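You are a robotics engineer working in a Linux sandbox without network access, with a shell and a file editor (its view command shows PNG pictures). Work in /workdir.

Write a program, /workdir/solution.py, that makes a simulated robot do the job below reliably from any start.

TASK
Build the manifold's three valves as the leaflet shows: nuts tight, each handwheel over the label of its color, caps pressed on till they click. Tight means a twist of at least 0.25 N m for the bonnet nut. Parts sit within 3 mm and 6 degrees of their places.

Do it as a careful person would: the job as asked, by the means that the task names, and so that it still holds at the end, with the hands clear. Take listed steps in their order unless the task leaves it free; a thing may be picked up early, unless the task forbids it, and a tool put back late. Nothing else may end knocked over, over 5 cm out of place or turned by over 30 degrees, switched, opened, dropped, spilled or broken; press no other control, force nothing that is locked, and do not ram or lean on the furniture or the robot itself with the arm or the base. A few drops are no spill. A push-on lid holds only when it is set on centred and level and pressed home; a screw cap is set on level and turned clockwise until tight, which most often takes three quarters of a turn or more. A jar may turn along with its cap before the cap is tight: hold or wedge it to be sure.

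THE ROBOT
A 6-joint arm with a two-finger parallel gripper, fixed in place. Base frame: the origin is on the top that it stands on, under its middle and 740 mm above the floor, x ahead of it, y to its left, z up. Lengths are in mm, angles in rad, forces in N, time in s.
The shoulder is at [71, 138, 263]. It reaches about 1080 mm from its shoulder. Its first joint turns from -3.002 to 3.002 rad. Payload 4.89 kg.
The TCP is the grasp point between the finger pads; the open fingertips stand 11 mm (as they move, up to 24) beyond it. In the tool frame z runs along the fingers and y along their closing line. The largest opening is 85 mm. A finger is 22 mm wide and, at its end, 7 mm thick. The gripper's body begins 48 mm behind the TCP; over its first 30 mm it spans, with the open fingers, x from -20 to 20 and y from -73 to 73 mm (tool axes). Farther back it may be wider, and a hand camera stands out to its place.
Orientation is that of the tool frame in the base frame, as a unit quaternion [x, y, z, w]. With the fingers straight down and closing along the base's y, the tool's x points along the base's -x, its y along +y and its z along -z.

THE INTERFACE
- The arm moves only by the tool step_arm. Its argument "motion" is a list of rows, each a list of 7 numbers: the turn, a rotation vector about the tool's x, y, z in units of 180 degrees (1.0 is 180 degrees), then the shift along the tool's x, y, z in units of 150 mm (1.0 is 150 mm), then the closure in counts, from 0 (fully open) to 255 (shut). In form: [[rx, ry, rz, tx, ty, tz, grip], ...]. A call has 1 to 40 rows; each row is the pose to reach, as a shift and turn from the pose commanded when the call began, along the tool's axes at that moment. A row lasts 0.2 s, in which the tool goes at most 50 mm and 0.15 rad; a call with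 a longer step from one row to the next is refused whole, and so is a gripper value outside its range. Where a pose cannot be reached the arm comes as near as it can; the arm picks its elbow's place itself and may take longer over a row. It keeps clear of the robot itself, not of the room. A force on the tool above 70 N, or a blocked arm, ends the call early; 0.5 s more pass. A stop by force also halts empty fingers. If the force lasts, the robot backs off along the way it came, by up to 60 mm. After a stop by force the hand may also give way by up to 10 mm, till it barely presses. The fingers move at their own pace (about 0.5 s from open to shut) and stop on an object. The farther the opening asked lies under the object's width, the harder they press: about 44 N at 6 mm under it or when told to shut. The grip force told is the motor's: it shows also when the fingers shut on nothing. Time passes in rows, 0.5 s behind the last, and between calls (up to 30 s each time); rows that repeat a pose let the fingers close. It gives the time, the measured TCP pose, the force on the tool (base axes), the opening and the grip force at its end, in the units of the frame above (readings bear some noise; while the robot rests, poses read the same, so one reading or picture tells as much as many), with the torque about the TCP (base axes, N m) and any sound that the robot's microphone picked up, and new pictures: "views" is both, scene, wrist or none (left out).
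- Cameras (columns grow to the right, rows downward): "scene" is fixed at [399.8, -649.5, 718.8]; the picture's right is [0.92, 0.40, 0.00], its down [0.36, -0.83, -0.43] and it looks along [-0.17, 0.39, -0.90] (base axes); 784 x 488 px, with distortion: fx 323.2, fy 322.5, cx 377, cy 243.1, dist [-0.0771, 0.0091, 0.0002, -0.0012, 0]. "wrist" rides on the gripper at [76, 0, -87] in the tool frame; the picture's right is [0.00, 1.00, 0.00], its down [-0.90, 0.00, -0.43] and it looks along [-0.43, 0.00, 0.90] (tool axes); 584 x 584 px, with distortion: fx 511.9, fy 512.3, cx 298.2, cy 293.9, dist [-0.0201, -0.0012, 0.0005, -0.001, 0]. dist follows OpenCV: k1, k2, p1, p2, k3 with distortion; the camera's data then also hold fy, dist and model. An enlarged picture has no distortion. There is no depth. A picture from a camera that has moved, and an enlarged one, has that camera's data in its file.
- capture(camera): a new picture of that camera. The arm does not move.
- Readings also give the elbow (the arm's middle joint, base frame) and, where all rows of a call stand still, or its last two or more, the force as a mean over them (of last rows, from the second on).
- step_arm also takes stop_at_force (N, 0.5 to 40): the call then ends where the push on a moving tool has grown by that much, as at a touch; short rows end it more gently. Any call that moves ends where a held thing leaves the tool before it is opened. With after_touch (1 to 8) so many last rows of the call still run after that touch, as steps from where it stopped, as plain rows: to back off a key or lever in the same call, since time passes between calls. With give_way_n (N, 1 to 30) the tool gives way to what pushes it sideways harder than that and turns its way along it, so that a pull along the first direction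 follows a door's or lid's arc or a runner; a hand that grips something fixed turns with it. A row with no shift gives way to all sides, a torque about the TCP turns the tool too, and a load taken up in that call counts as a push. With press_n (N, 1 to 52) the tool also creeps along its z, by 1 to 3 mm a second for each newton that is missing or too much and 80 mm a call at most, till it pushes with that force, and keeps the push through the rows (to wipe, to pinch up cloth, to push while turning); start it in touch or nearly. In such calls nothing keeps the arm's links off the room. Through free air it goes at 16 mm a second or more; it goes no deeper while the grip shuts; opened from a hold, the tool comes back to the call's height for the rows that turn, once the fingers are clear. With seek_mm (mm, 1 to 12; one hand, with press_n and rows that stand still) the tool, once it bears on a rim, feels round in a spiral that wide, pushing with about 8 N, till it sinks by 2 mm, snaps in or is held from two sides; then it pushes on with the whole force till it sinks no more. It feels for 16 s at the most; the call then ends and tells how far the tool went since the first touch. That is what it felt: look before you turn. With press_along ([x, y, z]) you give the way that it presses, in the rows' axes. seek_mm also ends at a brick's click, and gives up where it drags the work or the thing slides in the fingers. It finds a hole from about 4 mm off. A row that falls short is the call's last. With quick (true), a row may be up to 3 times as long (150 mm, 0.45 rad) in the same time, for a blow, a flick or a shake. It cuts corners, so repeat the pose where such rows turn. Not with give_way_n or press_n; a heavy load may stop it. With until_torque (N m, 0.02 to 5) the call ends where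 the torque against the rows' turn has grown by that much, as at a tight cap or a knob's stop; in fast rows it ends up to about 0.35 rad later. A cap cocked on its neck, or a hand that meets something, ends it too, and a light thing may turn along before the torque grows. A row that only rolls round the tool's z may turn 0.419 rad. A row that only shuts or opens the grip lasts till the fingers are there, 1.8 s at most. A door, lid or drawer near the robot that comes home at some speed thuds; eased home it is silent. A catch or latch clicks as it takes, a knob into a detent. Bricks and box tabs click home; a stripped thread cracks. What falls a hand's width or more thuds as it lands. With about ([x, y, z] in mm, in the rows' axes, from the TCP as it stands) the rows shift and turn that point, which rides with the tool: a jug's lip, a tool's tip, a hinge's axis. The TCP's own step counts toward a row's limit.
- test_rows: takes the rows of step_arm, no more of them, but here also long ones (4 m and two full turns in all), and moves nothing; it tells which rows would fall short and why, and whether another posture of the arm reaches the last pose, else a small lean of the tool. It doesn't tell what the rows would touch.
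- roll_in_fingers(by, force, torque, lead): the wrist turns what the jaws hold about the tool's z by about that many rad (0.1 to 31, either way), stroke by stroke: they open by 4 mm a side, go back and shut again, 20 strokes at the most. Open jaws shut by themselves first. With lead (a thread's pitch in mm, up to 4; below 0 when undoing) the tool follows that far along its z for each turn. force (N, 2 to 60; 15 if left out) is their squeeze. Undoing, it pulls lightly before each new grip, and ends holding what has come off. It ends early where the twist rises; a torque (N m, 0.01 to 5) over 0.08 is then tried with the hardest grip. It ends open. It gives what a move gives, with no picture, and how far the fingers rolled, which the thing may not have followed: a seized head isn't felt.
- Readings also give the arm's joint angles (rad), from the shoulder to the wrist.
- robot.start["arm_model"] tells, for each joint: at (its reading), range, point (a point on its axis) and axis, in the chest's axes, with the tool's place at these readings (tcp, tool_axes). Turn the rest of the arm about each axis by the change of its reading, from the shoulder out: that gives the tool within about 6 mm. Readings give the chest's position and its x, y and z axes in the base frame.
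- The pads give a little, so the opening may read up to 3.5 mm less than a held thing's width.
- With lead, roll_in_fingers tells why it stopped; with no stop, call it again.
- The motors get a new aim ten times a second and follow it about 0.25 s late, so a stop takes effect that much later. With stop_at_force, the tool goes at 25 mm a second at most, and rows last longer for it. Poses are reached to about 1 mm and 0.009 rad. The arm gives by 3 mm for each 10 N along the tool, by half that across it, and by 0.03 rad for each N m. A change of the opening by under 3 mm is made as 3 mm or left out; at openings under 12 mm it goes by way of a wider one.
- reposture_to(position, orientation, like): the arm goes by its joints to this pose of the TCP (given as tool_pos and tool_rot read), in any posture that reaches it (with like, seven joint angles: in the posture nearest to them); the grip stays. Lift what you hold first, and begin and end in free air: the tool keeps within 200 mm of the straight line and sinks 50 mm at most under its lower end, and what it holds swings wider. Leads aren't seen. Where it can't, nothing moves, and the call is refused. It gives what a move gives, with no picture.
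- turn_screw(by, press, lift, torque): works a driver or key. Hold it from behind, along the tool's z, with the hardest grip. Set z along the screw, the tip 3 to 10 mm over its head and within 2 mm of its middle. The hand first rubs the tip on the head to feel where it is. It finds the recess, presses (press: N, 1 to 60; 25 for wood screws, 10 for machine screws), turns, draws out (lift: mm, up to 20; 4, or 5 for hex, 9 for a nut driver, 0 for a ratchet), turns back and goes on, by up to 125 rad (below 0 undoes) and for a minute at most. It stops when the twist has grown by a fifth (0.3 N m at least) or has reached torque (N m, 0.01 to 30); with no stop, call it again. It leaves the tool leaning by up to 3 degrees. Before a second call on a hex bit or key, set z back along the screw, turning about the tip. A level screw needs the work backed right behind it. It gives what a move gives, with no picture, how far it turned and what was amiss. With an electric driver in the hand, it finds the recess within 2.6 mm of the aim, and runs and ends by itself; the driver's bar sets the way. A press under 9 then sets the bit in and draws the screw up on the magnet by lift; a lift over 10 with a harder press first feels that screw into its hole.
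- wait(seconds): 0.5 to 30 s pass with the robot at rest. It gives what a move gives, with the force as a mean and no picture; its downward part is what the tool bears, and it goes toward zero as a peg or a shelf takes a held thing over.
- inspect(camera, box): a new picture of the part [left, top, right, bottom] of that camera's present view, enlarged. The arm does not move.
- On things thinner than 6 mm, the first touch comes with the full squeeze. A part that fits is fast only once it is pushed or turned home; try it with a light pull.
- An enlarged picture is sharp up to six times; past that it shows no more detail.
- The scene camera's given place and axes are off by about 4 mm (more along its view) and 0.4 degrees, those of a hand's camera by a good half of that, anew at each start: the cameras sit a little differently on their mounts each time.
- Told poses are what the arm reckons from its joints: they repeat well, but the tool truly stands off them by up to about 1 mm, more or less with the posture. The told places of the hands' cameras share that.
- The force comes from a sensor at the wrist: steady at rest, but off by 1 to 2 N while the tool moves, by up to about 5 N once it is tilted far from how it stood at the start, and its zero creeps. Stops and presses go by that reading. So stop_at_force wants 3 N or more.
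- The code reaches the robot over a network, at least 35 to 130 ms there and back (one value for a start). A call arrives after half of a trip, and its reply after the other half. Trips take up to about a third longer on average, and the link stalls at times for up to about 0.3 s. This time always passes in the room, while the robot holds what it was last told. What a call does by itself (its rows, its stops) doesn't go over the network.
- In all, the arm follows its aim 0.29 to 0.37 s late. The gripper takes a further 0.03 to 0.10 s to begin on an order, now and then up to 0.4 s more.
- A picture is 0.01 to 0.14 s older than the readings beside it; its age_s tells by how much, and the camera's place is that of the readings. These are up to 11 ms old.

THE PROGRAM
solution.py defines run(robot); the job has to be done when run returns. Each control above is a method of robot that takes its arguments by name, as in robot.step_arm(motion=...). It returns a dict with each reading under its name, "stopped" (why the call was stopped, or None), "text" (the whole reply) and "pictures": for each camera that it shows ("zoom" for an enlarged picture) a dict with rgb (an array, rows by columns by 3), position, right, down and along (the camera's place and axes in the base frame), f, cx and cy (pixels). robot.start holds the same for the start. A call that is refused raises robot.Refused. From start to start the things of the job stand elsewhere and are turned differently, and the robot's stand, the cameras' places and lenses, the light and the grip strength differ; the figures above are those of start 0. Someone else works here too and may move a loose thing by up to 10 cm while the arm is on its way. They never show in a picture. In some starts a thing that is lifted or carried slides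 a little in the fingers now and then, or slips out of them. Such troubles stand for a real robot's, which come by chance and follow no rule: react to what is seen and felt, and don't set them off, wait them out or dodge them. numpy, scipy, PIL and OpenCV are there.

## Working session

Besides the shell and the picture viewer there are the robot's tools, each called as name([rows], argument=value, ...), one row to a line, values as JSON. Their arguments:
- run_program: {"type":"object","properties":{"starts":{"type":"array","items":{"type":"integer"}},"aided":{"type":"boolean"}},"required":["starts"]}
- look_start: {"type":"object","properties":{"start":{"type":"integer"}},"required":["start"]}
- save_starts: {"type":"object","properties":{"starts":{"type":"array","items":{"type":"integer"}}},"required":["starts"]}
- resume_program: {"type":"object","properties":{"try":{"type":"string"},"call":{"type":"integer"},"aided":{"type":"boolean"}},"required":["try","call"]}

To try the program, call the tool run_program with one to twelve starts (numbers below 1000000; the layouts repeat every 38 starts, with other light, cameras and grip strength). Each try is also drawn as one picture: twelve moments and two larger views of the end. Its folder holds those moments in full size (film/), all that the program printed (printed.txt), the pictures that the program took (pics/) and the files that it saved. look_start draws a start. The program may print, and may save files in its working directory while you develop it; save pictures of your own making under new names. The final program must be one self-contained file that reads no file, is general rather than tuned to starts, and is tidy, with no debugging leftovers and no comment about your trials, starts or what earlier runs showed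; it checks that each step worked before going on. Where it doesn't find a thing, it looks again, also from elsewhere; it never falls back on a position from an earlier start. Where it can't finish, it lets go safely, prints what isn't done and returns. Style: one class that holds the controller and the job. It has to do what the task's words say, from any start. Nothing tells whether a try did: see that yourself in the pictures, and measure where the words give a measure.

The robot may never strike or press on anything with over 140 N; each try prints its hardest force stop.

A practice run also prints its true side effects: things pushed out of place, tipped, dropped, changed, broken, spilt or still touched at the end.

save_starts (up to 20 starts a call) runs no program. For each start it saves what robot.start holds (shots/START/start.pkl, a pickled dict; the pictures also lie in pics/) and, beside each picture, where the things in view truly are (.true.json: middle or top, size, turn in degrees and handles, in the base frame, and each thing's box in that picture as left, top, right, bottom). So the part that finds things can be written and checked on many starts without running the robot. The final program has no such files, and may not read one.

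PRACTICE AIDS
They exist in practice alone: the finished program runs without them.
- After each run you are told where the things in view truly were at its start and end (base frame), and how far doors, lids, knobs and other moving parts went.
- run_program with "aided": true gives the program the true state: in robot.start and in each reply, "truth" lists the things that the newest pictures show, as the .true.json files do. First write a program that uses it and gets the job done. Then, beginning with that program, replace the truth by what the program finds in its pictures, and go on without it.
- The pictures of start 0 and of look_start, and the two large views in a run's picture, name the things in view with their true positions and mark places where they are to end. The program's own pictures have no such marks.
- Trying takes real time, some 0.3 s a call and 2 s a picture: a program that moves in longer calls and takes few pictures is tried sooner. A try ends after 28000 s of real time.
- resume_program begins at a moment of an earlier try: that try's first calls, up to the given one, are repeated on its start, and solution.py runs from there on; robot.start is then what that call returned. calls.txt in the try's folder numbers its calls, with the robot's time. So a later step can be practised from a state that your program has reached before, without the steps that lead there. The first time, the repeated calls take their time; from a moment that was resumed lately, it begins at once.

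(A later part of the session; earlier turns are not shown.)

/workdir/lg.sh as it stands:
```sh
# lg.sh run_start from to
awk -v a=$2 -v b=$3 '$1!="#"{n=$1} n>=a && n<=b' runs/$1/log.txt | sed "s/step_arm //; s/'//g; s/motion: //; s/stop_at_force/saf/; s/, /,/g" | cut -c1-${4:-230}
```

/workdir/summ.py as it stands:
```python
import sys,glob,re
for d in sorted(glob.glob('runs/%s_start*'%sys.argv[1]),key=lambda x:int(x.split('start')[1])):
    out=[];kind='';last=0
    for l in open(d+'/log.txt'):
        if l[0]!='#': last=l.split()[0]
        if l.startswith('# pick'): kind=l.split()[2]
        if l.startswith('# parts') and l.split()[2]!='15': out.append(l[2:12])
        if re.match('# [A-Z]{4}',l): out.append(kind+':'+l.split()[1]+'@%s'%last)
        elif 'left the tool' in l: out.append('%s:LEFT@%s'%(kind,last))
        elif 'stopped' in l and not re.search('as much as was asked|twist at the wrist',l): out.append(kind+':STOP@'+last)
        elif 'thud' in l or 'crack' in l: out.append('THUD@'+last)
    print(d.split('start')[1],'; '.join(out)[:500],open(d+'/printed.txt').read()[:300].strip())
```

run_program(starts=[29,67,105,49,54,56,58,60,61,62,64,65])

```text
start 29: the program ran to its end; ended at 1203 s after 504 calls; force stops 0; side effects: none; picture: runs/042_start29/film.png
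truly, at the start (base frame, mm): valve cartridge middle [364.0, -134.0, 32.0], turned 174.0 degrees; chrome cover middle [410.0, -370.0, 11.0], turned 166.0 degrees; blue handwheel middle [390.0, -54.0, 8.0], turned -27.0 degrees; valve cartridge middle [688.0, -484.0, 32.0], turned 23.0 degrees; chrome cover middle [309.0, -373.0, 11.0], turned 139.0 degrees; red handwheel middle [131.0, -363.0, 8.0], turned 62.0 degrees; valve cartridge middle [639.0, -433.0, 10.0], turned -5.0 degrees; chrome cover middle [236.0, -100.0, 11.0], turned 35.0 degrees; green handwheel middle [229.0, -253.0, 8.0], turned -33.0 degrees; bonnet nut middle [655.0, -57.0, 8.0], turned 159.0 degrees; stem cap middle [460.0, -117.0, 8.0], turned 57.0 degrees; bonnet nut middle [554.0, -144.0, 8.0], turned 175.0 degrees; stem cap middle [693.0, -216.0, 8.0], turned -107.0 degrees; bonnet nut middle [512.0, -376.0, 8.0], turned -116.0 degrees; stem cap middle [223.0, -171.0, 8.0], turned 19.0 degrees; cartridge holder middle [633.0, -291.0, 9.0], turned -178.0 degrees
truly, at the end (base frame, mm): chrome cover middle [519.0, -249.0, 85.0], turned -174.0 degrees; blue handwheel middle [520.0, -249.0, 114.0], turned -40.0 degrees; valve cartridge middle [330.0, -250.0, 98.0], turned -7.0 degrees; chrome cover middle [425.0, -250.0, 85.0], turned 159.0 degrees; red handwheel middle [425.0, -250.0, 114.0], turned 109.0 degrees; chrome cover middle [330.0, -250.0, 85.0], turned -135.0 degrees; green handwheel middle [330.0, -250.0, 114.0], turned -80.0 degrees; stem cap middle [520.0, -250.0, 130.0], turned 45.0 degrees; stem cap middle [330.0, -250.0, 130.0], turned -129.0 degrees; stem cap middle [425.0, -250.0, 130.0], turned 168.0 degrees; leaflet middle [416.0, -519.0, 133.0], turned 180.0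 degrees; cartridge holder middle [633.0, -291.0, 9.0], turned -178.0 degrees

start 67: the program ran to its end; ended at 1109 s after 487 calls; force stops 0; side effects: none; picture: runs/042_start67/film.png
truly, at the start (base frame, mm): valve cartridge middle [364.0, -134.0, 32.0], turned 174.0 degrees; chrome cover middle [410.0, -370.0, 11.0], turned 166.0 degrees; blue handwheel middle [390.0, -54.0, 8.0], turned -27.0 degrees; valve cartridge middle [688.0, -484.0, 32.0], turned 23.0 degrees; chrome cover middle [309.0, -373.0, 11.0], turned 139.0 degrees; red handwheel middle [131.0, -363.0, 8.0], turned 62.0 degrees; valve cartridge middle [639.0, -433.0, 10.0], turned -5.0 degrees; chrome cover middle [236.0, -100.0, 11.0], turned 35.0 degrees; green handwheel middle [229.0, -253.0, 8.0], turned -33.0 degrees; bonnet nut middle [655.0, -57.0, 8.0], turned 159.0 degrees; stem cap middle [460.0, -117.0, 8.0], turned 57.0 degrees; bonnet nut middle [554.0, -144.0, 8.0], turned 175.0 degrees; stem cap middle [693.0, -216.0, 8.0], turned -107.0 degrees; bonnet nut middle [512.0, -376.0, 8.0], turned -116.0 degrees; stem cap middle [223.0, -171.0, 8.0], turned 19.0 degrees; leaflet middle [416.0, -519.0, 133.0], turned 180.0 degrees
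truly, at the end (base frame, mm): chrome cover middle [520.0, -250.0, 85.0], turned -175.0 degrees; blue handwheel middle [520.0, -250.0, 114.0], turned -34.0 degrees; valve cartridge middle [330.0, -250.0, 98.0], turned 23.0 degrees; chrome cover middle [425.0, -250.0, 85.0], turned 159.0 degrees; red handwheel middle [425.0, -250.0, 114.0], turned 110.0 degrees; chrome cover middle [330.0, -250.0, 85.0], turned -135.0 degrees; green handwheel middle [330.0, -250.0, 114.0], turned -60.0 degrees; stem cap middle [520.0, -250.0, 130.0], turned 48.0 degrees; stem cap middle [330.0, -250.0, 130.0], turned -136.0 degrees; stem cap middle [425.0, -250.0, 130.0], turned 169.0 degrees; leaflet middle [415.0, -520.0, 133.0], turned 180.0 degrees; cartridge holder middle [633.0, -291.0, 9.0], turned -178.0 degrees
A cartridge fell out of the fingers.
A cartridge slid in the fingers.

start 105: the program ran to its end; ended at 1147 s after 495 calls; force stops 0; side effects: none; picture: runs/042_start105/film.png
truly, at the start (base frame, mm): valve cartridge middle [364.0, -134.0, 32.0], turned 174.0 degrees; chrome cover middle [410.0, -370.0, 11.0], turned 166.0 degrees; blue handwheel middle [390.0, -54.0, 8.0], turned -27.0 degrees; valve cartridge middle [688.0, -484.0, 32.0], turned 23.0 degrees; chrome cover middle [309.0, -373.0, 11.0], turned 139.0 degrees; red handwheel middle [131.0, -363.0, 8.0], turned 62.0 degrees; valve cartridge middle [639.0, -433.0, 10.0], turned -5.0 degrees; chrome cover middle [236.0, -100.0, 11.0], turned 35.0 degrees; green handwheel middle [229.0, -253.0, 8.0], turned -33.0 degrees; bonnet nut middle [655.0, -57.0, 8.0], turned 159.0 degrees; stem cap middle [460.0, -117.0, 8.0], turned 57.0 degrees; bonnet nut middle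 [554.0, -144.0, 8.0], turned 175.0 degrees; stem cap middle [693.0, -216.0, 8.0], turned -107.0 degrees; bonnet nut middle [512.0, -376.0, 8.0], turned -116.0 degrees; stem cap middle [223.0, -171.0, 8.0], turned 19.0 degrees; leaflet middle [416.0, -519.0, 133.0], turned 180.0 degrees
truly, at the end (base frame, mm): chrome cover middle [520.0, -251.0, 85.0], turned -175.0 degrees; blue handwheel middle [520.0, -250.0, 114.0], turned -40.0 degrees; valve cartridge middle [330.0, -250.0, 98.0], turned 4.0 degrees; chrome cover middle [424.0, -250.0, 85.0], turned 159.0 degrees; red handwheel middle [425.0, -250.0, 114.0], turned 110.0 degrees; chrome cover middle [330.0, -250.0, 85.0], turned -135.0 degrees; green handwheel middle [330.0, -250.0, 114.0], turned -60.0 degrees; stem cap middle [520.0, -250.0, 130.0], turned 38.0 degrees; stem cap middle [330.0, -250.0, 130.0], turned -145.0 degrees; stem cap middle [425.0, -250.0, 130.0], turned 169.0 degrees; leaflet middle [416.0, -520.0, 133.0], turned 180.0 degrees; cartridge holder middle [633.0, -291.0, 9.0], turned -178.0 degrees
A cartridge fell out of the fingers.
A cartridge fell out of the fingers.
A cartridge slid in the fingers.

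start 49: the program ran to its end; ended at 1169 s after 510 calls; force stops 0; side effects: none; picture: runs/042_start49/film.png
truly, at the start (base frame, mm): valve cartridge middle [119.0, -694.0, 32.0], turned 33.0 degrees; chrome cover middle [141.0, -317.0, 11.0], turned 163.0 degrees; blue handwheel middle [-133.0, -392.0, 8.0], turned 129.0 degrees; valve cartridge middle [353.0, -566.0, 32.0], turned 66.0 degrees; chrome cover middle [186.0, -391.0, 11.0], turned -120.0 degrees; red handwheel middle [-297.0, -500.0, 8.0], turned 164.0 degrees; valve cartridge middle [260.0, -497.0, 32.0], turned -31.0 degrees; chrome cover middle [-76.0, -449.0, 11.0], turned -32.0 degrees; green handwheel middle [-22.0, -574.0, 8.0], turned 104.0 degrees; bonnet nut middle [398.0, -750.0, 8.0], turned 160.0 degrees; stem cap middle [170.0, -735.0, 8.0], turned -168.0 degrees; bonnet nut middle [257.0, -825.0, 8.0], turned 129.0 degrees; stem cap middle [49.0, -602.0, 8.0], turned 69.0 degrees; bonnet nut middle [230.0, -908.0, 8.0], turned -122.0 degrees; stem cap middle [59.0, -650.0, 8.0], turned 81.0 degrees
truly, at the end (base frame, mm): chrome cover middle [124.0, -548.0, 85.0], turned 173.0 degrees; blue handwheel middle [191.0, -615.0, 114.0], turned 100.0 degrees; valve cartridge middle [56.0, -480.0, 98.0], turned 36.0 degrees; chrome cover middle [191.0, -615.0, 85.0], turned -120.0 degrees; red handwheel middle [124.0, -548.0, 114.0], turned 120.0 degrees; chrome cover middle [57.0, -481.0, 85.0], turned -47.0 degrees; green handwheel middle [56.0, -480.0, 114.0], turned 101.0 degrees; stem cap middle [191.0, -615.0, 130.0], turned -169.0 degrees; stem cap middle [124.0, -548.0, 130.0], turned -50.0 degrees; stem cap middle [56.0, -480.0, 130.0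], turned 69.0 degrees; leaflet middle [-66.0, -738.0, 133.0], turned 135.0 degrees; cartridge holder middle [247.0, -728.0, 9.0], turned 135.0 degrees

start 54: the program ran to its end; ended at 1023 s after 434 calls; force stops 0; side effects: none; picture: runs/042_start54/film.png
truly, at the start (base frame, mm): valve cartridge middle [801.0, -394.0, 32.0], turned 161.0 degrees; chrome cover middle [335.0, -134.0, 11.0], turned 104.0 degrees; blue handwheel middle [175.0, -334.0, 8.0], turned -32.0 degrees; valve cartridge middle [751.0, -499.0, 32.0], turned -93.0 degrees; chrome cover middle [337.0, -421.0, 11.0], turned -28.0 degrees; red handwheel middle [217.0, -481.0, 8.0], turned 164.0 degrees; valve cartridge middle [560.0, -48.0, 32.0], turned 107.0 degrees; chrome cover middle [450.0, -427.0, 11.0], turned 88.0 degrees; green handwheel middle [264.0, -304.0, 8.0], turned 69.0 degrees; bonnet nut middle [625.0, -129.0, 8.0], turned -149.0 degrees; stem cap middle [194.0, -253.0, 8.0], turned 48.0 degrees; bonnet nut middle [825.0, -309.0, 8.0], turned -46.0 degrees; stem cap middle [276.0, -229.0, 8.0], turned -8.0 degrees; bonnet nut middle [526.0, -419.0, 8.0], turned -27.0 degrees; stem cap middle [446.0, -113.0, 8.0], turned 145.0 degrees
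truly, at the end (base frame, mm): chrome cover middle [380.0, -300.0, 85.0], turned 98.0 degrees; blue handwheel middle [570.0, -300.0, 114.0], turned 20.0 degrees; valve cartridge middle [380.0, -300.0, 98.0], turned -113.0 degrees; chrome cover middle [475.0, -300.0, 85.0], turned -11.0 degrees; red handwheel middle [475.0, -300.0, 114.0], turned 180.0 degrees; chrome cover middle [570.0, -299.0, 85.0], turned 107.0 degrees; green handwheel middle [380.0, -301.0, 114.0], turned 59.0 degrees; stem cap middle [380.0, -300.0, 130.0], turned 68.0 degrees; stem cap middle [475.0, -300.0, 130.0], turned 3.0 degrees; stem cap middle [570.0, -300.0, 130.0], turned 135.0 degrees; leaflet middle [475.0, -569.0, 133.0], turned 180.0 degrees; cartridge holder middle [690.0, -340.0, 9.0], turned 180.0 degrees

start 56: the program ran to its end; ended at 1151 s after 494 calls; force stops 0; side effects: none; picture: runs/042_start56/film.png
truly, at the start (base frame, mm): valve cartridge middle [132.0, -822.0, 32.0], turned -116.0 degrees; chrome cover middle [200.0, -294.0, 11.0], turned -175.0 degrees; blue handwheel middle [71.0, -260.0, 8.0], turned 66.0 degrees; valve cartridge middle [235.0, -782.0, 32.0], turned -171.0 degrees; chrome cover middle [-110.0, -470.0, 11.0], turned 133.0 degrees; red handwheel middle [-279.0, -429.0, 8.0], turned -154.0 degrees; valve cartridge middle [184.0, -858.0, 32.0], turned -82.0 degrees; chrome cover middle [-55.0, -531.0, 11.0], turned -123.0 degrees; green handwheel middle [-89.0, -331.0, 8.0], turned 94.0 degrees; bonnet nut middle [33.0, -631.0, 8.0], turned -72.0 degrees; stem cap middle [317.0, -471.0, 8.0], turned 72.0 degrees; bonnet nut middle [207.0, -473.0, 8.0], turned 40.0 degrees; stem cap middle [121.0, -701.0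, 8.0], turned 15.0 degrees; bonnet nut middle [360.0, -534.0, 8.0], turned -69.0 degrees; stem cap middle [140.0, -324.0, 8.0], turned 160.0 degrees
truly, at the end (base frame, mm): blue handwheel middle [155.0, -580.0, 114.0], turned 63.0 degrees; chrome cover middle [21.0, -446.0, 85.0], turned 127.0 degrees; red handwheel middle [89.0, -512.0, 114.0], turned -170.0 degrees; valve cartridge middle [21.0, -445.0, 98.0], turned -112.0 degrees; chrome cover middle [155.0, -580.0, 85.0], turned -103.0 degrees; green handwheel middle [21.0, -445.0, 114.0], turned 19.0 degrees; stem cap middle [21.0, -445.0, 130.0], turned 35.0 degrees; stem cap middle [155.0, -580.0, 130.0], turned 14.0 degrees; stem cap middle [89.0, -512.0, 130.0], turned 140.0 degrees; leaflet middle [-102.0, -703.0, 133.0], turned 135.0 degrees; cartridge holder middle [212.0, -693.0, 9.0], turned 135.0 degrees
A cartridge fell out of the fingers.

start 58: the program ran to its end; ended at 1079 s after 470 calls; force stops 0; side effects: none; picture: runs/042_start58/film.png
truly, at the start (base frame, mm): valve cartridge middle [292.0, -378.0, 32.0], turned 124.0 degrees; chrome cover middle [53.0, -381.0, 11.0], turned -97.0 degrees; blue handwheel middle [219.0, -305.0, 8.0], turned 125.0 degrees; valve cartridge middle [436.0, -797.0, 32.0], turned 28.0 degrees; chrome cover middle [-75.0, -430.0, 11.0], turned -70.0 degrees; red handwheel middle [-185.0, -584.0, 8.0], turned 16.0 degrees; valve cartridge middle [127.0, -609.0, 32.0], turned -85.0 degrees; chrome cover middle [-42.0, -534.0, 11.0], turned 124.0 degrees; green handwheel middle [107.0, -297.0, 8.0], turned -179.0 degrees; bonnet nut middle [369.0, -407.0, 8.0], turned -99.0 degrees; stem cap middle [30.0, -516.0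, 8.0], turned -59.0 degrees; bonnet nut middle [460.0, -616.0, 8.0], turned 134.0 degrees; stem cap middle [387.0, -533.0, 8.0], turned 174.0 degrees; bonnet nut middle [532.0, -732.0, 8.0], turned 162.0 degrees; stem cap middle [134.0, -387.0, 8.0], turned -56.0 degrees
truly, at the end (base frame, mm): chrome cover middle [262.0, -616.0, 85.0], turned -109.0 degrees; blue handwheel middle [261.0, -615.0, 114.0], turned 120.0 degrees; valve cartridge middle [127.0, -480.0, 98.0], turned -2.0 degrees; chrome cover middle [127.0, -481.0, 85.0], turned -53.0 degrees; red handwheel middle [194.0, -548.0, 114.0], turned 60.0 degrees; chrome cover middle [194.0, -549.0, 85.0], turned 123.0 degrees; green handwheel middle [127.0, -481.0, 114.0], turned -151.0 degrees; stem cap middle [194.0, -548.0, 130.0], turned -60.0 degrees; stem cap middle [262.0, -616.0, 130.0], turned 164.0 degrees; stem cap middle [127.0, -480.0, 130.0], turned -55.0 degrees; leaflet middle [76.0, -782.0, 133.0], turned 137.0 degrees; cartridge holder middle [318.0, -728.0, 9.0], turned 135.0 degrees

start 60: the program ran to its end; ended at 1170 s after 493 calls; force stops 0; side effects: none; picture: runs/042_start60/film.png
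truly, at the start (base frame, mm): valve cartridge middle [315.0, -415.0, 32.0], turned -135.0 degrees; chrome cover middle [341.0, -520.0, 11.0], turned 18.0 degrees; blue handwheel middle [63.0, -561.0, 8.0], turned -144.0 degrees; valve cartridge middle [430.0, -751.0, 32.0], turned 68.0 degrees; chrome cover middle [218.0, -390.0, 11.0], turned 146.0 degrees; red handwheel middle [-55.0, -402.0, 8.0], turned -74.0 degrees; valve cartridge middle [310.0, -973.0, 32.0], turned -155.0 degrees; chrome cover middle [-12.0, -495.0, 11.0], turned -63.0 degrees; green handwheel middle [183.0, -258.0, 8.0], turned -128.0 degrees; bonnet nut middle [457.0, -509.0, 8.0], turned -136.0 degrees; stem cap middle [108.0, -643.0, 8.0], turned -43.0 degrees; bonnet nut middle [349.0, -790.0, 8.0], turned 50.0 degrees; stem cap middle [157.0, -698.0, 8.0], turned 130.0 degrees; bonnet nut middle [418.0, -876.0, 8.0], turned 85.0 degrees; stem cap middle [88.0, -297.0, 8.0], turned -93.0 degrees; leaflet middle [5.0, -738.0, 133.0], turned 135.0 degrees
truly, at the end (base frame, mm): chrome cover middle [262.0, -614.0, 85.0], turned 7.0 degrees; blue handwheel middle [262.0, -615.0, 114.0], turned -179.0 degrees; chrome cover middle [194.0, -548.0, 85.0], turned 145.0 degrees; red handwheel middle [195.0, -548.0, 114.0], turned -89.0 degrees; valve cartridge middle [128.0, -480.0, 98.0], turned 165.0 degrees; chrome cover middle [127.0, -481.0, 85.0], turned 126.0 degrees; green handwheel middle [127.0, -481.0, 114.0], turned -131.0 degrees; stem cap middle [195.0, -548.0, 130.0], turned -31.0 degrees; stem cap middle [262.0, -615.0, 130.0], turned 139.0 degrees; stem cap middle [128.0, -480.0, 130.0], turned -90.0 degrees; leaflet middle [5.0, -738.0, 133.0], turned 135.0 degrees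; cartridge holder middle [318.0, -728.0, 9.0], turned 135.0 degrees

start 61: the program ran to its end; ended at 1163 s after 499 calls; force stops 0; side effects: none; picture: runs/042_start61/film.png
truly, at the start (base frame, mm): valve cartridge middle [343.0, -378.0, 32.0], turned 31.0 degrees; chrome cover middle [219.0, -285.0, 11.0], turned 140.0 degrees; blue handwheel middle [312.0, -198.0, 8.0], turned 28.0 degrees; valve cartridge middle [431.0, -146.0, 32.0], turned -102.0 degrees; chrome cover middle [326.0, -103.0, 11.0], turned -114.0 degrees; red handwheel middle [410.0, -393.0, 8.0], turned 87.0 degrees; valve cartridge middle [676.0, -499.0, 32.0], turned 112.0 degrees; chrome cover middle [184.0, -206.0, 11.0], turned 179.0 degrees; green handwheel middle [178.0, -370.0, 8.0], turned 85.0 degrees; bonnet nut middle [755.0, -329.0, 8.0], turned -50.0 degrees; stem cap middle [493.0, -101.0, 8.0], turned 16.0 degrees; bonnet nut middle [571.0, -135.0, 8.0], turned -48.0 degrees; stem cap middle [381.0, -220.0, 8.0], turned 177.0 degrees; bonnet nut middle [567.0, -394.0, 8.0], turned 152.0 degrees; stem cap middle [245.0, -152.0, 8.0], turned -104.0 degrees; leaflet middle [407.0, -550.0, 133.0], turned -177.0 degrees
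truly, at the end (base frame, mm): chrome cover middle [425.0, -300.0, 85.0], turned 150.0 degrees; blue handwheel middle [519.0, -300.0, 114.0], turned 50.0 degrees; valve cartridge middle [330.0, -300.0, 98.0], turned -88.0 degrees; chrome cover middle [520.0, -300.0, 85.0], turned -114.0 degrees; red handwheel middle [425.0, -300.0, 114.0], turned 61.0 degrees; chrome cover middle [330.0, -300.0, 85.0], turned 179.0 degrees; green handwheel middle [330.0, -300.0, 114.0], turned 59.0 degrees; stem cap middle [425.0, -300.0, 130.0], turned -4.0 degrees; stem cap middle [520.0, -300.0, 130.0], turned -175.0 degrees; stem cap middle [330.0, -300.0, 130.0], turned 87.0 degrees; leaflet middle [407.0, -550.0, 133.0], turned -177.0 degrees; cartridge holder middle [640.0, -340.0, 9.0], turned 180.0 degrees

start 62: the program ran to its end; ended at 1053 s after 474 calls; force stops 0; side effects: none; picture: runs/042_start62/film.png
truly, at the start (base frame, mm): valve cartridge middle [373.0, -853.0, 32.0], turned 27.0 degrees; chrome cover middle [67.0, -585.0, 11.0], turned -98.0 degrees; blue handwheel middle [130.0, -320.0, 8.0], turned 50.0 degrees; valve cartridge middle [255.0, -431.0, 32.0], turned -131.0 degrees; chrome cover middle [30.0, -404.0, 11.0], turned 148.0 degrees; red handwheel middle [-188.0, -471.0, 8.0], turned 167.0 degrees; valve cartridge middle [151.0, -617.0, 32.0], turned 121.0 degrees; chrome cover middle [58.0, -292.0, 11.0], turned -46.0 degrees; green handwheel middle [-52.0, -372.0, 8.0], turned -130.0 degrees; bonnet nut middle [402.0, -627.0, 8.0], turned 122.0 degrees; stem cap middle [297.0, -522.0, 8.0], turned -136.0 degrees; bonnet nut middle [506.0, -845.0, 8.0], turned 52.0 degrees; stem cap middle [427.0, -446.0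, 8.0], turned -6.0 degrees; bonnet nut middle [170.0, -707.0, 8.0], turned 172.0 degrees; stem cap middle [232.0, -693.0, 8.0], turned -149.0 degrees
truly, at the end (base frame, mm): valve cartridge middle [127.0, -480.0, 98.0], turned 7.0 degrees; chrome cover middle [194.0, -548.0, 85.0], turned -90.0 degrees; blue handwheel middle [262.0, -615.0, 114.0], turned 30.0 degrees; chrome cover middle [262.0, -615.0, 85.0], turned 148.0 degrees; red handwheel middle [195.0, -547.0, 114.0], turned 119.0 degrees; chrome cover middle [127.0, -480.0, 85.0], turned -47.0 degrees; green handwheel middle [128.0, -480.0, 114.0], turned -139.0 degrees; stem cap middle [195.0, -548.0, 130.0], turned -98.0 degrees; stem cap middle [127.0, -480.0, 130.0], turned -36.0 degrees; stem cap middle [262.0, -615.0, 130.0], turned 132.0 degrees; leaflet middle [5.0, -738.0, 133.0], turned 135.0 degrees; cartridge holder middle [318.0, -728.0, 9.0], turned 135.0 degrees
A cartridge slid in the fingers.
A cartridge slid in the fingers.

start 64: the program ran to its end; ended at 1083 s after 471 calls; force stops 0; side effects: none; picture: runs/042_start64/film.png
truly, at the start (base frame, mm): valve cartridge middle [419.0, -90.0, 32.0], turned -29.0 degrees; chrome cover middle [184.0, -73.0, 11.0], turned -132.0 degrees; blue handwheel middle [81.0, -384.0, 8.0], turned 116.0 degrees; valve cartridge middle [464.0, -39.0, 32.0], turned -50.0 degrees; chrome cover middle [434.0, -315.0, 11.0], turned 120.0 degrees; red handwheel middle [179.0, -291.0, 8.0], turned 22.0 degrees; valve cartridge middle [423.0, 16.0, 32.0], turned -59.0 degrees; chrome cover middle [296.0, -309.0, 11.0], turned -178.0 degrees; green handwheel middle [319.0, 12.0, 8.0], turned -137.0 degrees;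 bonnet nut middle [742.0, -176.0, 8.0], turned -103.0 degrees; stem cap middle [682.0, -62.0, 8.0], turned 162.0 degrees; bonnet nut middle [588.0, 7.0, 8.0], turned 64.0 degrees; stem cap middle [367.0, -317.0, 8.0], turned -116.0 degrees; bonnet nut middle [652.0, -192.0, 8.0], turned 109.0 degrees; stem cap middle [167.0, -181.0, 8.0], turned -82.0 degrees
truly, at the end (base frame, mm): chrome cover middle [280.0, -200.0, 85.0], turned -161.0 degrees; blue handwheel middle [470.0, -200.0, 114.0], turned 167.0 degrees; chrome cover middle [470.0, -200.0, 85.0], turned 131.0 degrees; red handwheel middle [375.0, -200.0, 114.0], turned 61.0 degrees; chrome cover middle [375.0, -200.0, 85.0], turned -162.0 degrees; green handwheel middle [280.0, -200.0, 114.0], turned -179.0 degrees; stem cap middle [375.0, -200.0, 130.0], turned 123.0 degrees; stem cap middle [470.0, -200.0, 130.0], turned -107.0 degrees; leaflet middle [375.0, -469.0, 133.0], turned 180.0 degrees; cartridge holder middle [590.0, -240.0, 9.0], turned 180.0 degrees
A cap fell out of the fingers.
Not done on the green valve: cap

start 65: the program ran to its end; ended at 1141 s after 482 calls; force stops 0; side effects: none; picture: runs/042_start65/film.png
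truly, at the start (base frame, mm): valve cartridge middle [346.0, 979.0, 32.0], turned 150.0 degrees; chrome cover middle [106.0, 379.0, 11.0], turned 16.0 degrees; blue handwheel middle [434.0, 281.0, 8.0], turned -61.0 degrees; valve cartridge middle [331.0, 898.0, 32.0], turned -78.0 degrees; chrome cover middle [405.0, 585.0, 11.0], turned 84.0 degrees; red handwheel middle [610.0, 300.0, 8.0], turned -69.0 degrees; valve cartridge middle [328.0, 751.0, 32.0], turned 84.0 degrees; chrome cover middle [119.0, 535.0, 11.0], turned -51.0 degrees; green handwheel middle [274.0, 335.0, 8.0], turned -43.0 degrees; bonnet nut middle [98.0, 900.0, 8.0], turned -176.0 degrees; stem cap middle [180.0, 668.0, 8.0], turned -138.0 degrees; bonnet nut middle [423.0, 653.0, 8.0], turned -105.0 degrees; stem cap middle [207.0, 276.0, 8.0], turned -14.0 degrees; bonnet nut middle [460.0, 920.0, 8.0], turned -84.0 degrees; stem cap middle [440.0, 721.0, 8.0], turned -159.0 degrees
truly, at the end (base frame, mm): valve cartridge middle [299.0, 480.0, 98.0], turned 127.0 degrees; chrome cover middle [300.0, 481.0, 85.0], turned 7.0 degrees; blue handwheel middle [300.0, 670.0, 114.0], turned -19.0 degrees; chrome cover middle [300.0, 670.0, 85.0], turned -8.0 degrees; red handwheel middle [300.0, 575.0, 114.0], turned -30.0 degrees; chrome cover middle [300.0, 574.0, 85.0], turned -61.0 degrees; green handwheel middle [299.0, 480.0, 114.0], turned -30.0 degrees; stem cap middle [300.0, 670.0, 130.0], turned -148.0 degrees; stem cap middle [299.0, 480.0, 130.0], turned -5.0 degrees; stem cap middle [300.0, 575.0, 130.0], turned -149.0 degrees; leaflet middle [568.0, 575.0, 133.0], turned -90.0 degrees; cartridge holder middle [340.0, 790.0, 9.0], turned -90.0 degrees
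A cartridge slid in the fingers.
```

```bash
cd /workdir && python3 summ.py 042 | cut -c1-330; n=$(grep -B3 "# DROPPED" runs/042_start64/log.txt | grep -v "^#" | tail -1 | cut -d' ' -f1); echo $n; sh lg.sh 042_start64 $((n-7)) $((n+50)) 130 | grep -v "test_rows\|inspect\|# examine" | cut -c1-150
```

```text
29 cartridge:SETDOWN@95; cartridge:SETDOWN@136; cap:RETRY@468; cap:SETDOWN@468 
49 nut:MISGRIP@184; nut:NOTHELD@185; nut:MOVED@216; cover:SETDOWN@274; wheel:SETDOWN@331; wheel:SETDOWN@373 
54  
56 cartridge:LEFT@89; cartridge:DROPPED@89; cover:SETDOWN@269; wheel:SETDOWN@349; wheel:SETDOWN@392 A cartridge fell out of the fingers.
58 nut:MISGRIP@183; nut:NOTHELD@184; nut:MOVED@216; cover:SETDOWN@291; wheel:SETDOWN@347 
60 cartridge:SETDOWN@136; nut:MISGRIP@203; nut:NOTHELD@204; nut:MOVED@235; wheel:SETDOWN@355 
61 cartridge:SLID@94; cartridge:RETRY@101; cartridge:SLID@104; cartridge:RETRY@114; cartridge:SETDOWN@114; cartridge:SLID@117; cartridge:SETDOWN@153 
62 cartridge:SLID@96; cartridge:SLID@118; cover:MISGRIP@242; cover:NOTHELD@243; wheel:SETDOWN@332; wheel:SETDOWN@369 A cartridge slid in the fingers.
A cartridge slid in the fingers.
64 cover:SETDOWN@281; cap:SETDOWN@397; cap:LEFT@399; cap:DROPPED@399 A cap fell out of the fingers.
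Not done on the green valve: cap
65 cartridge:SETDOWN@138; cartridge:SLID@141; nut:SETDOWN@208 A cartridge slid in the fingers.
67 cartridge:LEFT@92; cartridge:DROPPED@93; cartridge:SETDOWN@106; cartridge:SETDOWN@146; cartridge:SLID@149; cartridge:SETDOWN@149 A cartridge fell out of the fingers.
A cartridge slid in the fingers.
105 cartridge:LEFT@91; cartridge:DROPPED@92; cartridge:LEFT@104; cartridge:DROPPED@105; cartridge:SETDOWN@116; cartridge:SETDOWN@156; cartridge:SLID@159; cartridge:SETDOWN@159 A cartridge fell out of the fingers.
A cartridge fell out of the fingers.
A cartridge slid in the fingers.
399
# identify cap [100.24,-147.57,9.05] 0.0 [0.14,0.62,0.41,0.1]
394 {2} 936.1 [134.0,-249.3,49.0] [0.3,-0.1,3.2] [-0.37,0.11,-0.06] 32.8 0.0 
395 {13,saf: 6} 939.4 [158.6,-196.0,23.5] [0.7,-0.6,2.8] [-0.31,0.11,0.03] 32.8 0.0 
396 {2} 940.6 [158.6,-196.1,23.6] [0.6,-1.2,3.3] [-0.26,0.11,0.06] 17.5 34.6 
397 {11} 943.5 [130.0,-258.4,53.8] [1.2,-0.3,2.1] [-0.23,0.13,0.05] 17.5 34.5 
# SETDOWN 0 1.16
399 {18} 946.3 [94.0,-274.0,144.8] [0.5,1.6,1.9] [-0.4,-0.02,-0.02] 0.0 28.1 stopped in row 7: the held thing left the tool; the c
# DROPPED [94.0,-274.0,144.8]
400 wait {seconds: 2} 948.8 [93.9,-273.9,144.6] [0.2,1.4,1.9] [-0.37,-0.04,-0.05] 0.0 28.1 
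402 {9,views: wrist} 951.6 [95.4,-288.2,312.6] [1.1,0.7,-0.2] [-0.12,0.13,0.04] 0.0 27.9 
# pick cap [681.48,-60.47,0.0] 1.0
# station False 18.0 [-0.31,509.76,80.32,0.0,0.0,-0.31] 0.0 [0.0,0.0,75.0]
404 {18} 956.7 [598.3,-181.9,134.7] [0.3,0.0,0.8] [0.0,0.04,-0.02] 32.8 0.0 
405 {5,views: wrist} 958.4 [681.4,-60.6,102.8] [0.3,-0.5,0.8] [0.05,0.04,-0.02] 32.8 0.1 
407 {2} 960.2 [681.6,-62.3,90.3] [0.8,-0.6,0.9] [0.08,0.14,0.0] 32.8 0.0 
408 {13,saf: 6} 963.5 [682.4,-62.6,26.4] [0.5,0.2,0.6] [-0.04,0.09,-0.01] 32.8 0.0 
409 {2} 964.7 [682.4,-62.6,26.5] [0.5,0.0,1.0] [-0.02,0.11,-0.02] 17.5 34.9 
410 {11} 967.6 [681.4,-61.6,101.3] [-0.1,-0.3,0.3] [0.03,0.02,-0.02] 17.5 34.6 
412 {13} 971.0 [375.4,-199.8,180.5] [0.3,0.0,0.3] [0.0,0.06,0.01] 17.5 34.5 
# hold cap [-0.4,0.06,-0.0,0.0,0.62,0.6] [0.57,-0.0,-1.3,0.26,0.7,0.63]
# still
414 {3} 973.2 [375.1,-200.7,170.0] [1.0,0.1,0.4] [-0.01,0.16,0.01] 17.5 35.0 
415 {2} 974.3 [375.1,-199.5,162.6] [0.1,-0.5,1.0] [0.06,0.03,0.0] 17.5 34.8 
416 {5,saf: 5} 976.0 [374.9,-200.0,150.3] [1.3,0.1,1.1] [0.07,0.14,0.01] 17.5 35.0 
# lowered [-0.27,-0.12,123.8]
417 {1} 977.0 [374.9,-200.1,150.3] [0.8,-0.5,1.0] [0.08,0.13,0.01] 33.5 0.0 
418 {7} 979.1 [374.9,-200.1,185.8] [0.9,-0.2,0.5] [0.02,0.16,-0.03] 33.5 0.1 
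419 {4} 980.5 [374.9,-200.2,185.7] [1.1,-0.2,0.5] [0.02,0.19,-0.03] 0.0 28.0 
420 {2} 981.6 [374.9,-199.8,182.2] [0.7,-0.7,1.0] [0.11,0.13,-0.01] 0.0 27.9 
421 {7,saf: 5} 983.7 [375.1,-200.3,162.9] [0.4,-0.5,2.6] [0.05,0.06,0.01] 0.0 25.7 stopped in row 7: the force on the tool changed
422 {9,press_n: 25,press_along: [-0.005644464771634362,0.002041614917399663,0.9999819857507287],give_way_n: 1} 986.1 [375.1,-200.2
423 {7} 988.2 [373.7,-198.6,163.7] [0.5,-1.1,1.1] [0.16,0.08,0.0] 0.0 27.7 
# height cap 1.7
424 {6} 990.1 [375.4,-200.2,185.7] [0.6,-0.1,0.1] [0.02,0.08,-0.03] 0.0 27.9 
425 {4} 991.5 [374.8,-199.3,186.5] [0.7,-0.2,0.2] [0.04,0.12,-0.02] 0.0 28.3 
426 {2} 992.6 [375.4,-200.3,181.6] [0.1,-0.2,0.3] [0.02,0.04,-0.01] 0.0 28.3 
427 {7,saf: 5} 994.7 [374.4,-200.1,162.8] [0.3,-0.2,2.2] [0.01,0.09,0.0] 0.0 25.3 stopped in row 7: the force on the tool changed 
428 {9,press_n: 38,press_along: [0.0025620445115201933,0.0012009583647750906,0.9999959968054507],give_way_n: 1} 997.2 [374.3,-200.
429 {10} 999.8 [373.3,-198.2,161.5] [0.3,-0.5,0.7] [0.04,0.09,-0.01] 0.0 28.0 
# height cap -0.5
430 {6} 1001.7 [374.4,-200.1,187.2] [0.3,0.2,0.1] [-0.03,0.07,-0.03] 0.0 27.7 
432 {18} 1006.2 [331.8,-59.4,320.0] [0.4,0.5,1.1] [-0.09,0.04,0.01] 0.0 28.5 
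433 {3,views: wrist} 1007.5 [326.2,-49.9,331.4] [-0.1,0.1,0.5] [-0.06,-0.02,-0.01] 0.0 27.7 
435 {18} 1012.1 [176.1,-350.0,377.6] [0.7,1.3,0.7] [-0.23,0.07,0.08] 0.0 28.2 
436 {6,views: wrist} 1014.0 [84.6,-397.5,392.9] [0.1,1.6,1.0] [-0.3,-0.03,0.11] 0.0 28.4 
438 {17,views: wrist} 1018.4 [359.9,-356.7,391.2] [0.1,-0.3,1.0] [-0.02,0.01,-0.02] 0.0 28.1 
440 {10,views: wrist} 1021.3 [669.0,-386.6,393.2] [0.0,-1.5,0.6] [0.21,0.03,0.04] 0.0 28.4 
# identify cap [528.73,-150.97,23.05] 0.0 [0.18,0.12,0.0,0.0]
443 {8,views: wrist} 1025.9 [660.7,-96.4,393.9] [0.2,-0.2,0.6] [0.02,0.0,-0.02] 0.0 28.2 
445 {12,views: wrist} 1029.3 [416.8,-80.3,392.7] [0.3,1.0,0.6] [-0.21,0.0,0.04] 0.0 28.3 
447 {18} 1033.9 [502.7,-347.0,368.8] [0.3,-0.3,0.6] [0.05,0.07,0.0] 0.0 28.1 
448 {2,views: wrist} 1035.0 [504.9,-357.7,368.8] [0.4,-0.6,0.9] [0.08,0.08,-0.01] 0.0 28.2 
```

View /workdir/runs/042_start64/film.png

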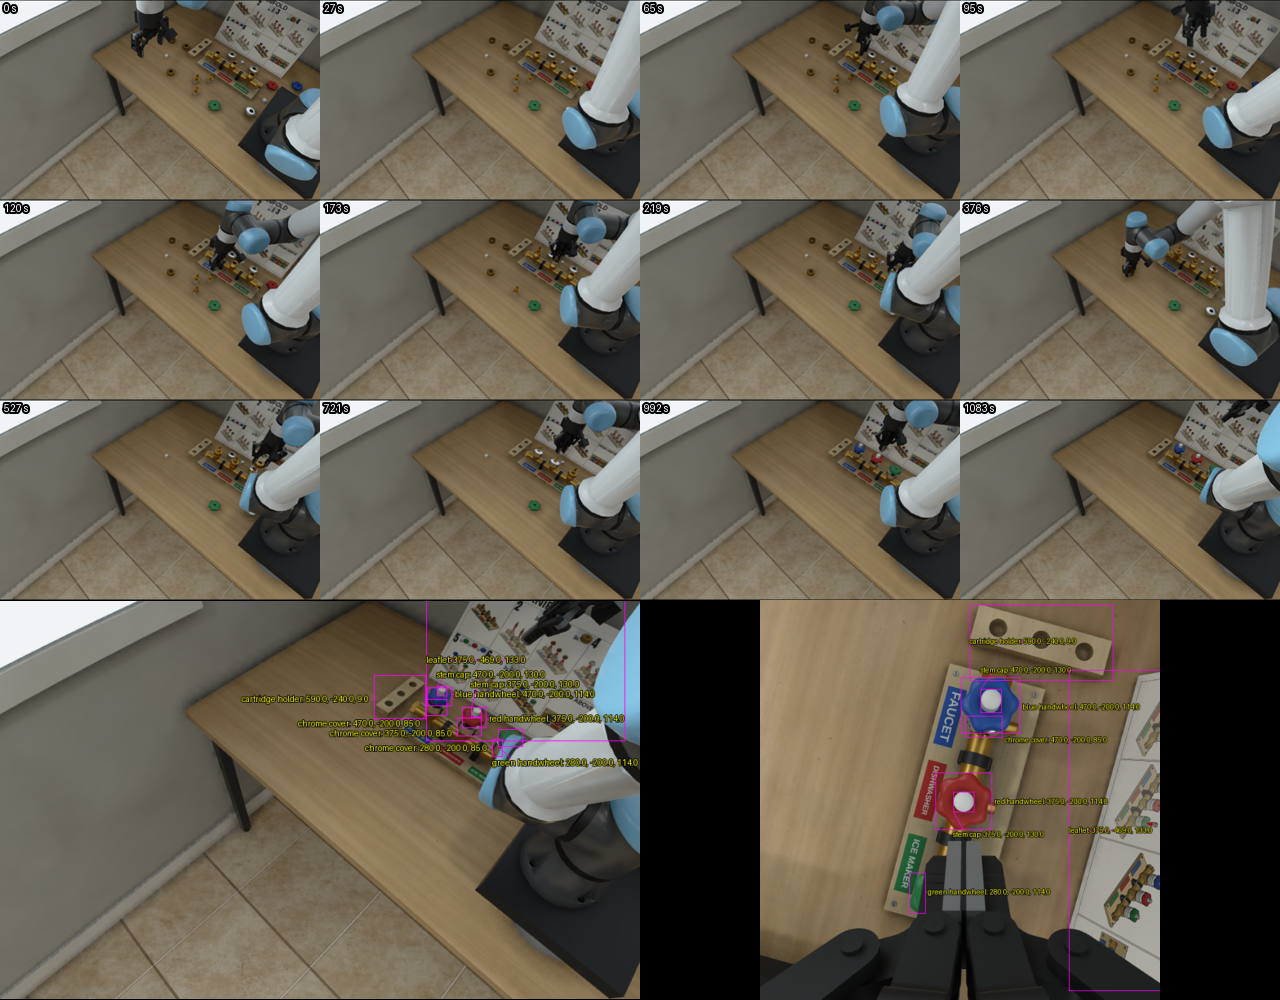

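```bash
cd /workdir && sh lg.sh 042_start64 448 475 100 | grep "wrist}\|# id" | cut -c1-110; cat pv.py | head -20; L=$(grep "views': 'wrist" runs/042_start64/log.txt | awk '$1==402||$1==436||$1>448{printf "%s ",$1}'); echo $L; S=400 python3 pv.py 042_start64 $L
```

```text
448 {2,views: wrist} 1035.0 [504.9,-357.7,368.8] [0.4,-0.6,0.9] [0.08,0.08,-0.01] 0.0 28.2 
450 {10,views: wrist} 1038.0 [208.4,-353.3,366.2] [0.3,0.1,0.1] [-0.01,0.05,-0.01] 0.0 28.5 
453 {4,views: wrist} 1045.7 [812.7,-188.7,392.5] [0.9,-2.9,0.2] [0.44,0.18,0.07] 0.0 28.5 
455 {8,views: wrist} 1048.2 [829.5,-443.6,391.4] [0.6,-1.2,0.7] [0.24,0.17,-0.01] 0.0 28.3 
458 {7,views: wrist} 1054.9 [132.3,-291.9,358.2] [0.2,2.3,2.1] [-0.42,-0.19,0.24] 0.0 28.9 
460 {16,views: wrist} 1059.1 [535.2,60.7,390.6] [0.0,0.5,0.2] [-0.1,-0.06,-0.04] 0.0 28.2 
462 {10,views: wrist} 1062.2 [281.6,75.3,392.4] [0.5,1.0,0.6] [-0.21,0.03,0.06] 0.0 28.0 
464 {15,views: wrist} 1066.1 [790.2,64.8,393.5] [-0.3,-0.1,0.6] [-0.02,-0.06,-0.06] 0.0 27.8 
471 {9,views: wrist} 1083.3 [347.2,-207.8,342.6] [0.3,-1.6,0.5] [0.25,0.08,0.04] 0.0 27.9 
# pv.py run_start calls... : sheet of the pictures taken at these guard calls (a-b ranges allowed)
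from off import *
import cv2
ev=events('runs/'+sys.argv[1]); want=[]
for a in sys.argv[2:]:
    lo,*hi=map(int,a.split('-')); want+=[e for e in ev if lo<=e['i']<=(hi[0] if hi else lo)]
S=int(os.environ.get('S',300)); ims=[]
for e in want:
    im=cv2.resize(np.clip(cv2.imread(e['fn'])*1.3,0,255).astype(np.uint8),(S,S),interpolation=cv2.INTER_AREA); cv2.putText(im,str(e['i']),(3,16),0,.6,(0,255,255),2); ims.append(im)
c=min(len(ims),1500//S); ims+=[ims[0]*0]*(-len(ims)%c)
cv2.imwrite('/tmp/s.png',np.vstack([np.hstack(ims[i:i+c]) for i in range(0,len(ims),c)]))
402 436 450 453 455 458 460 462 464 471
```

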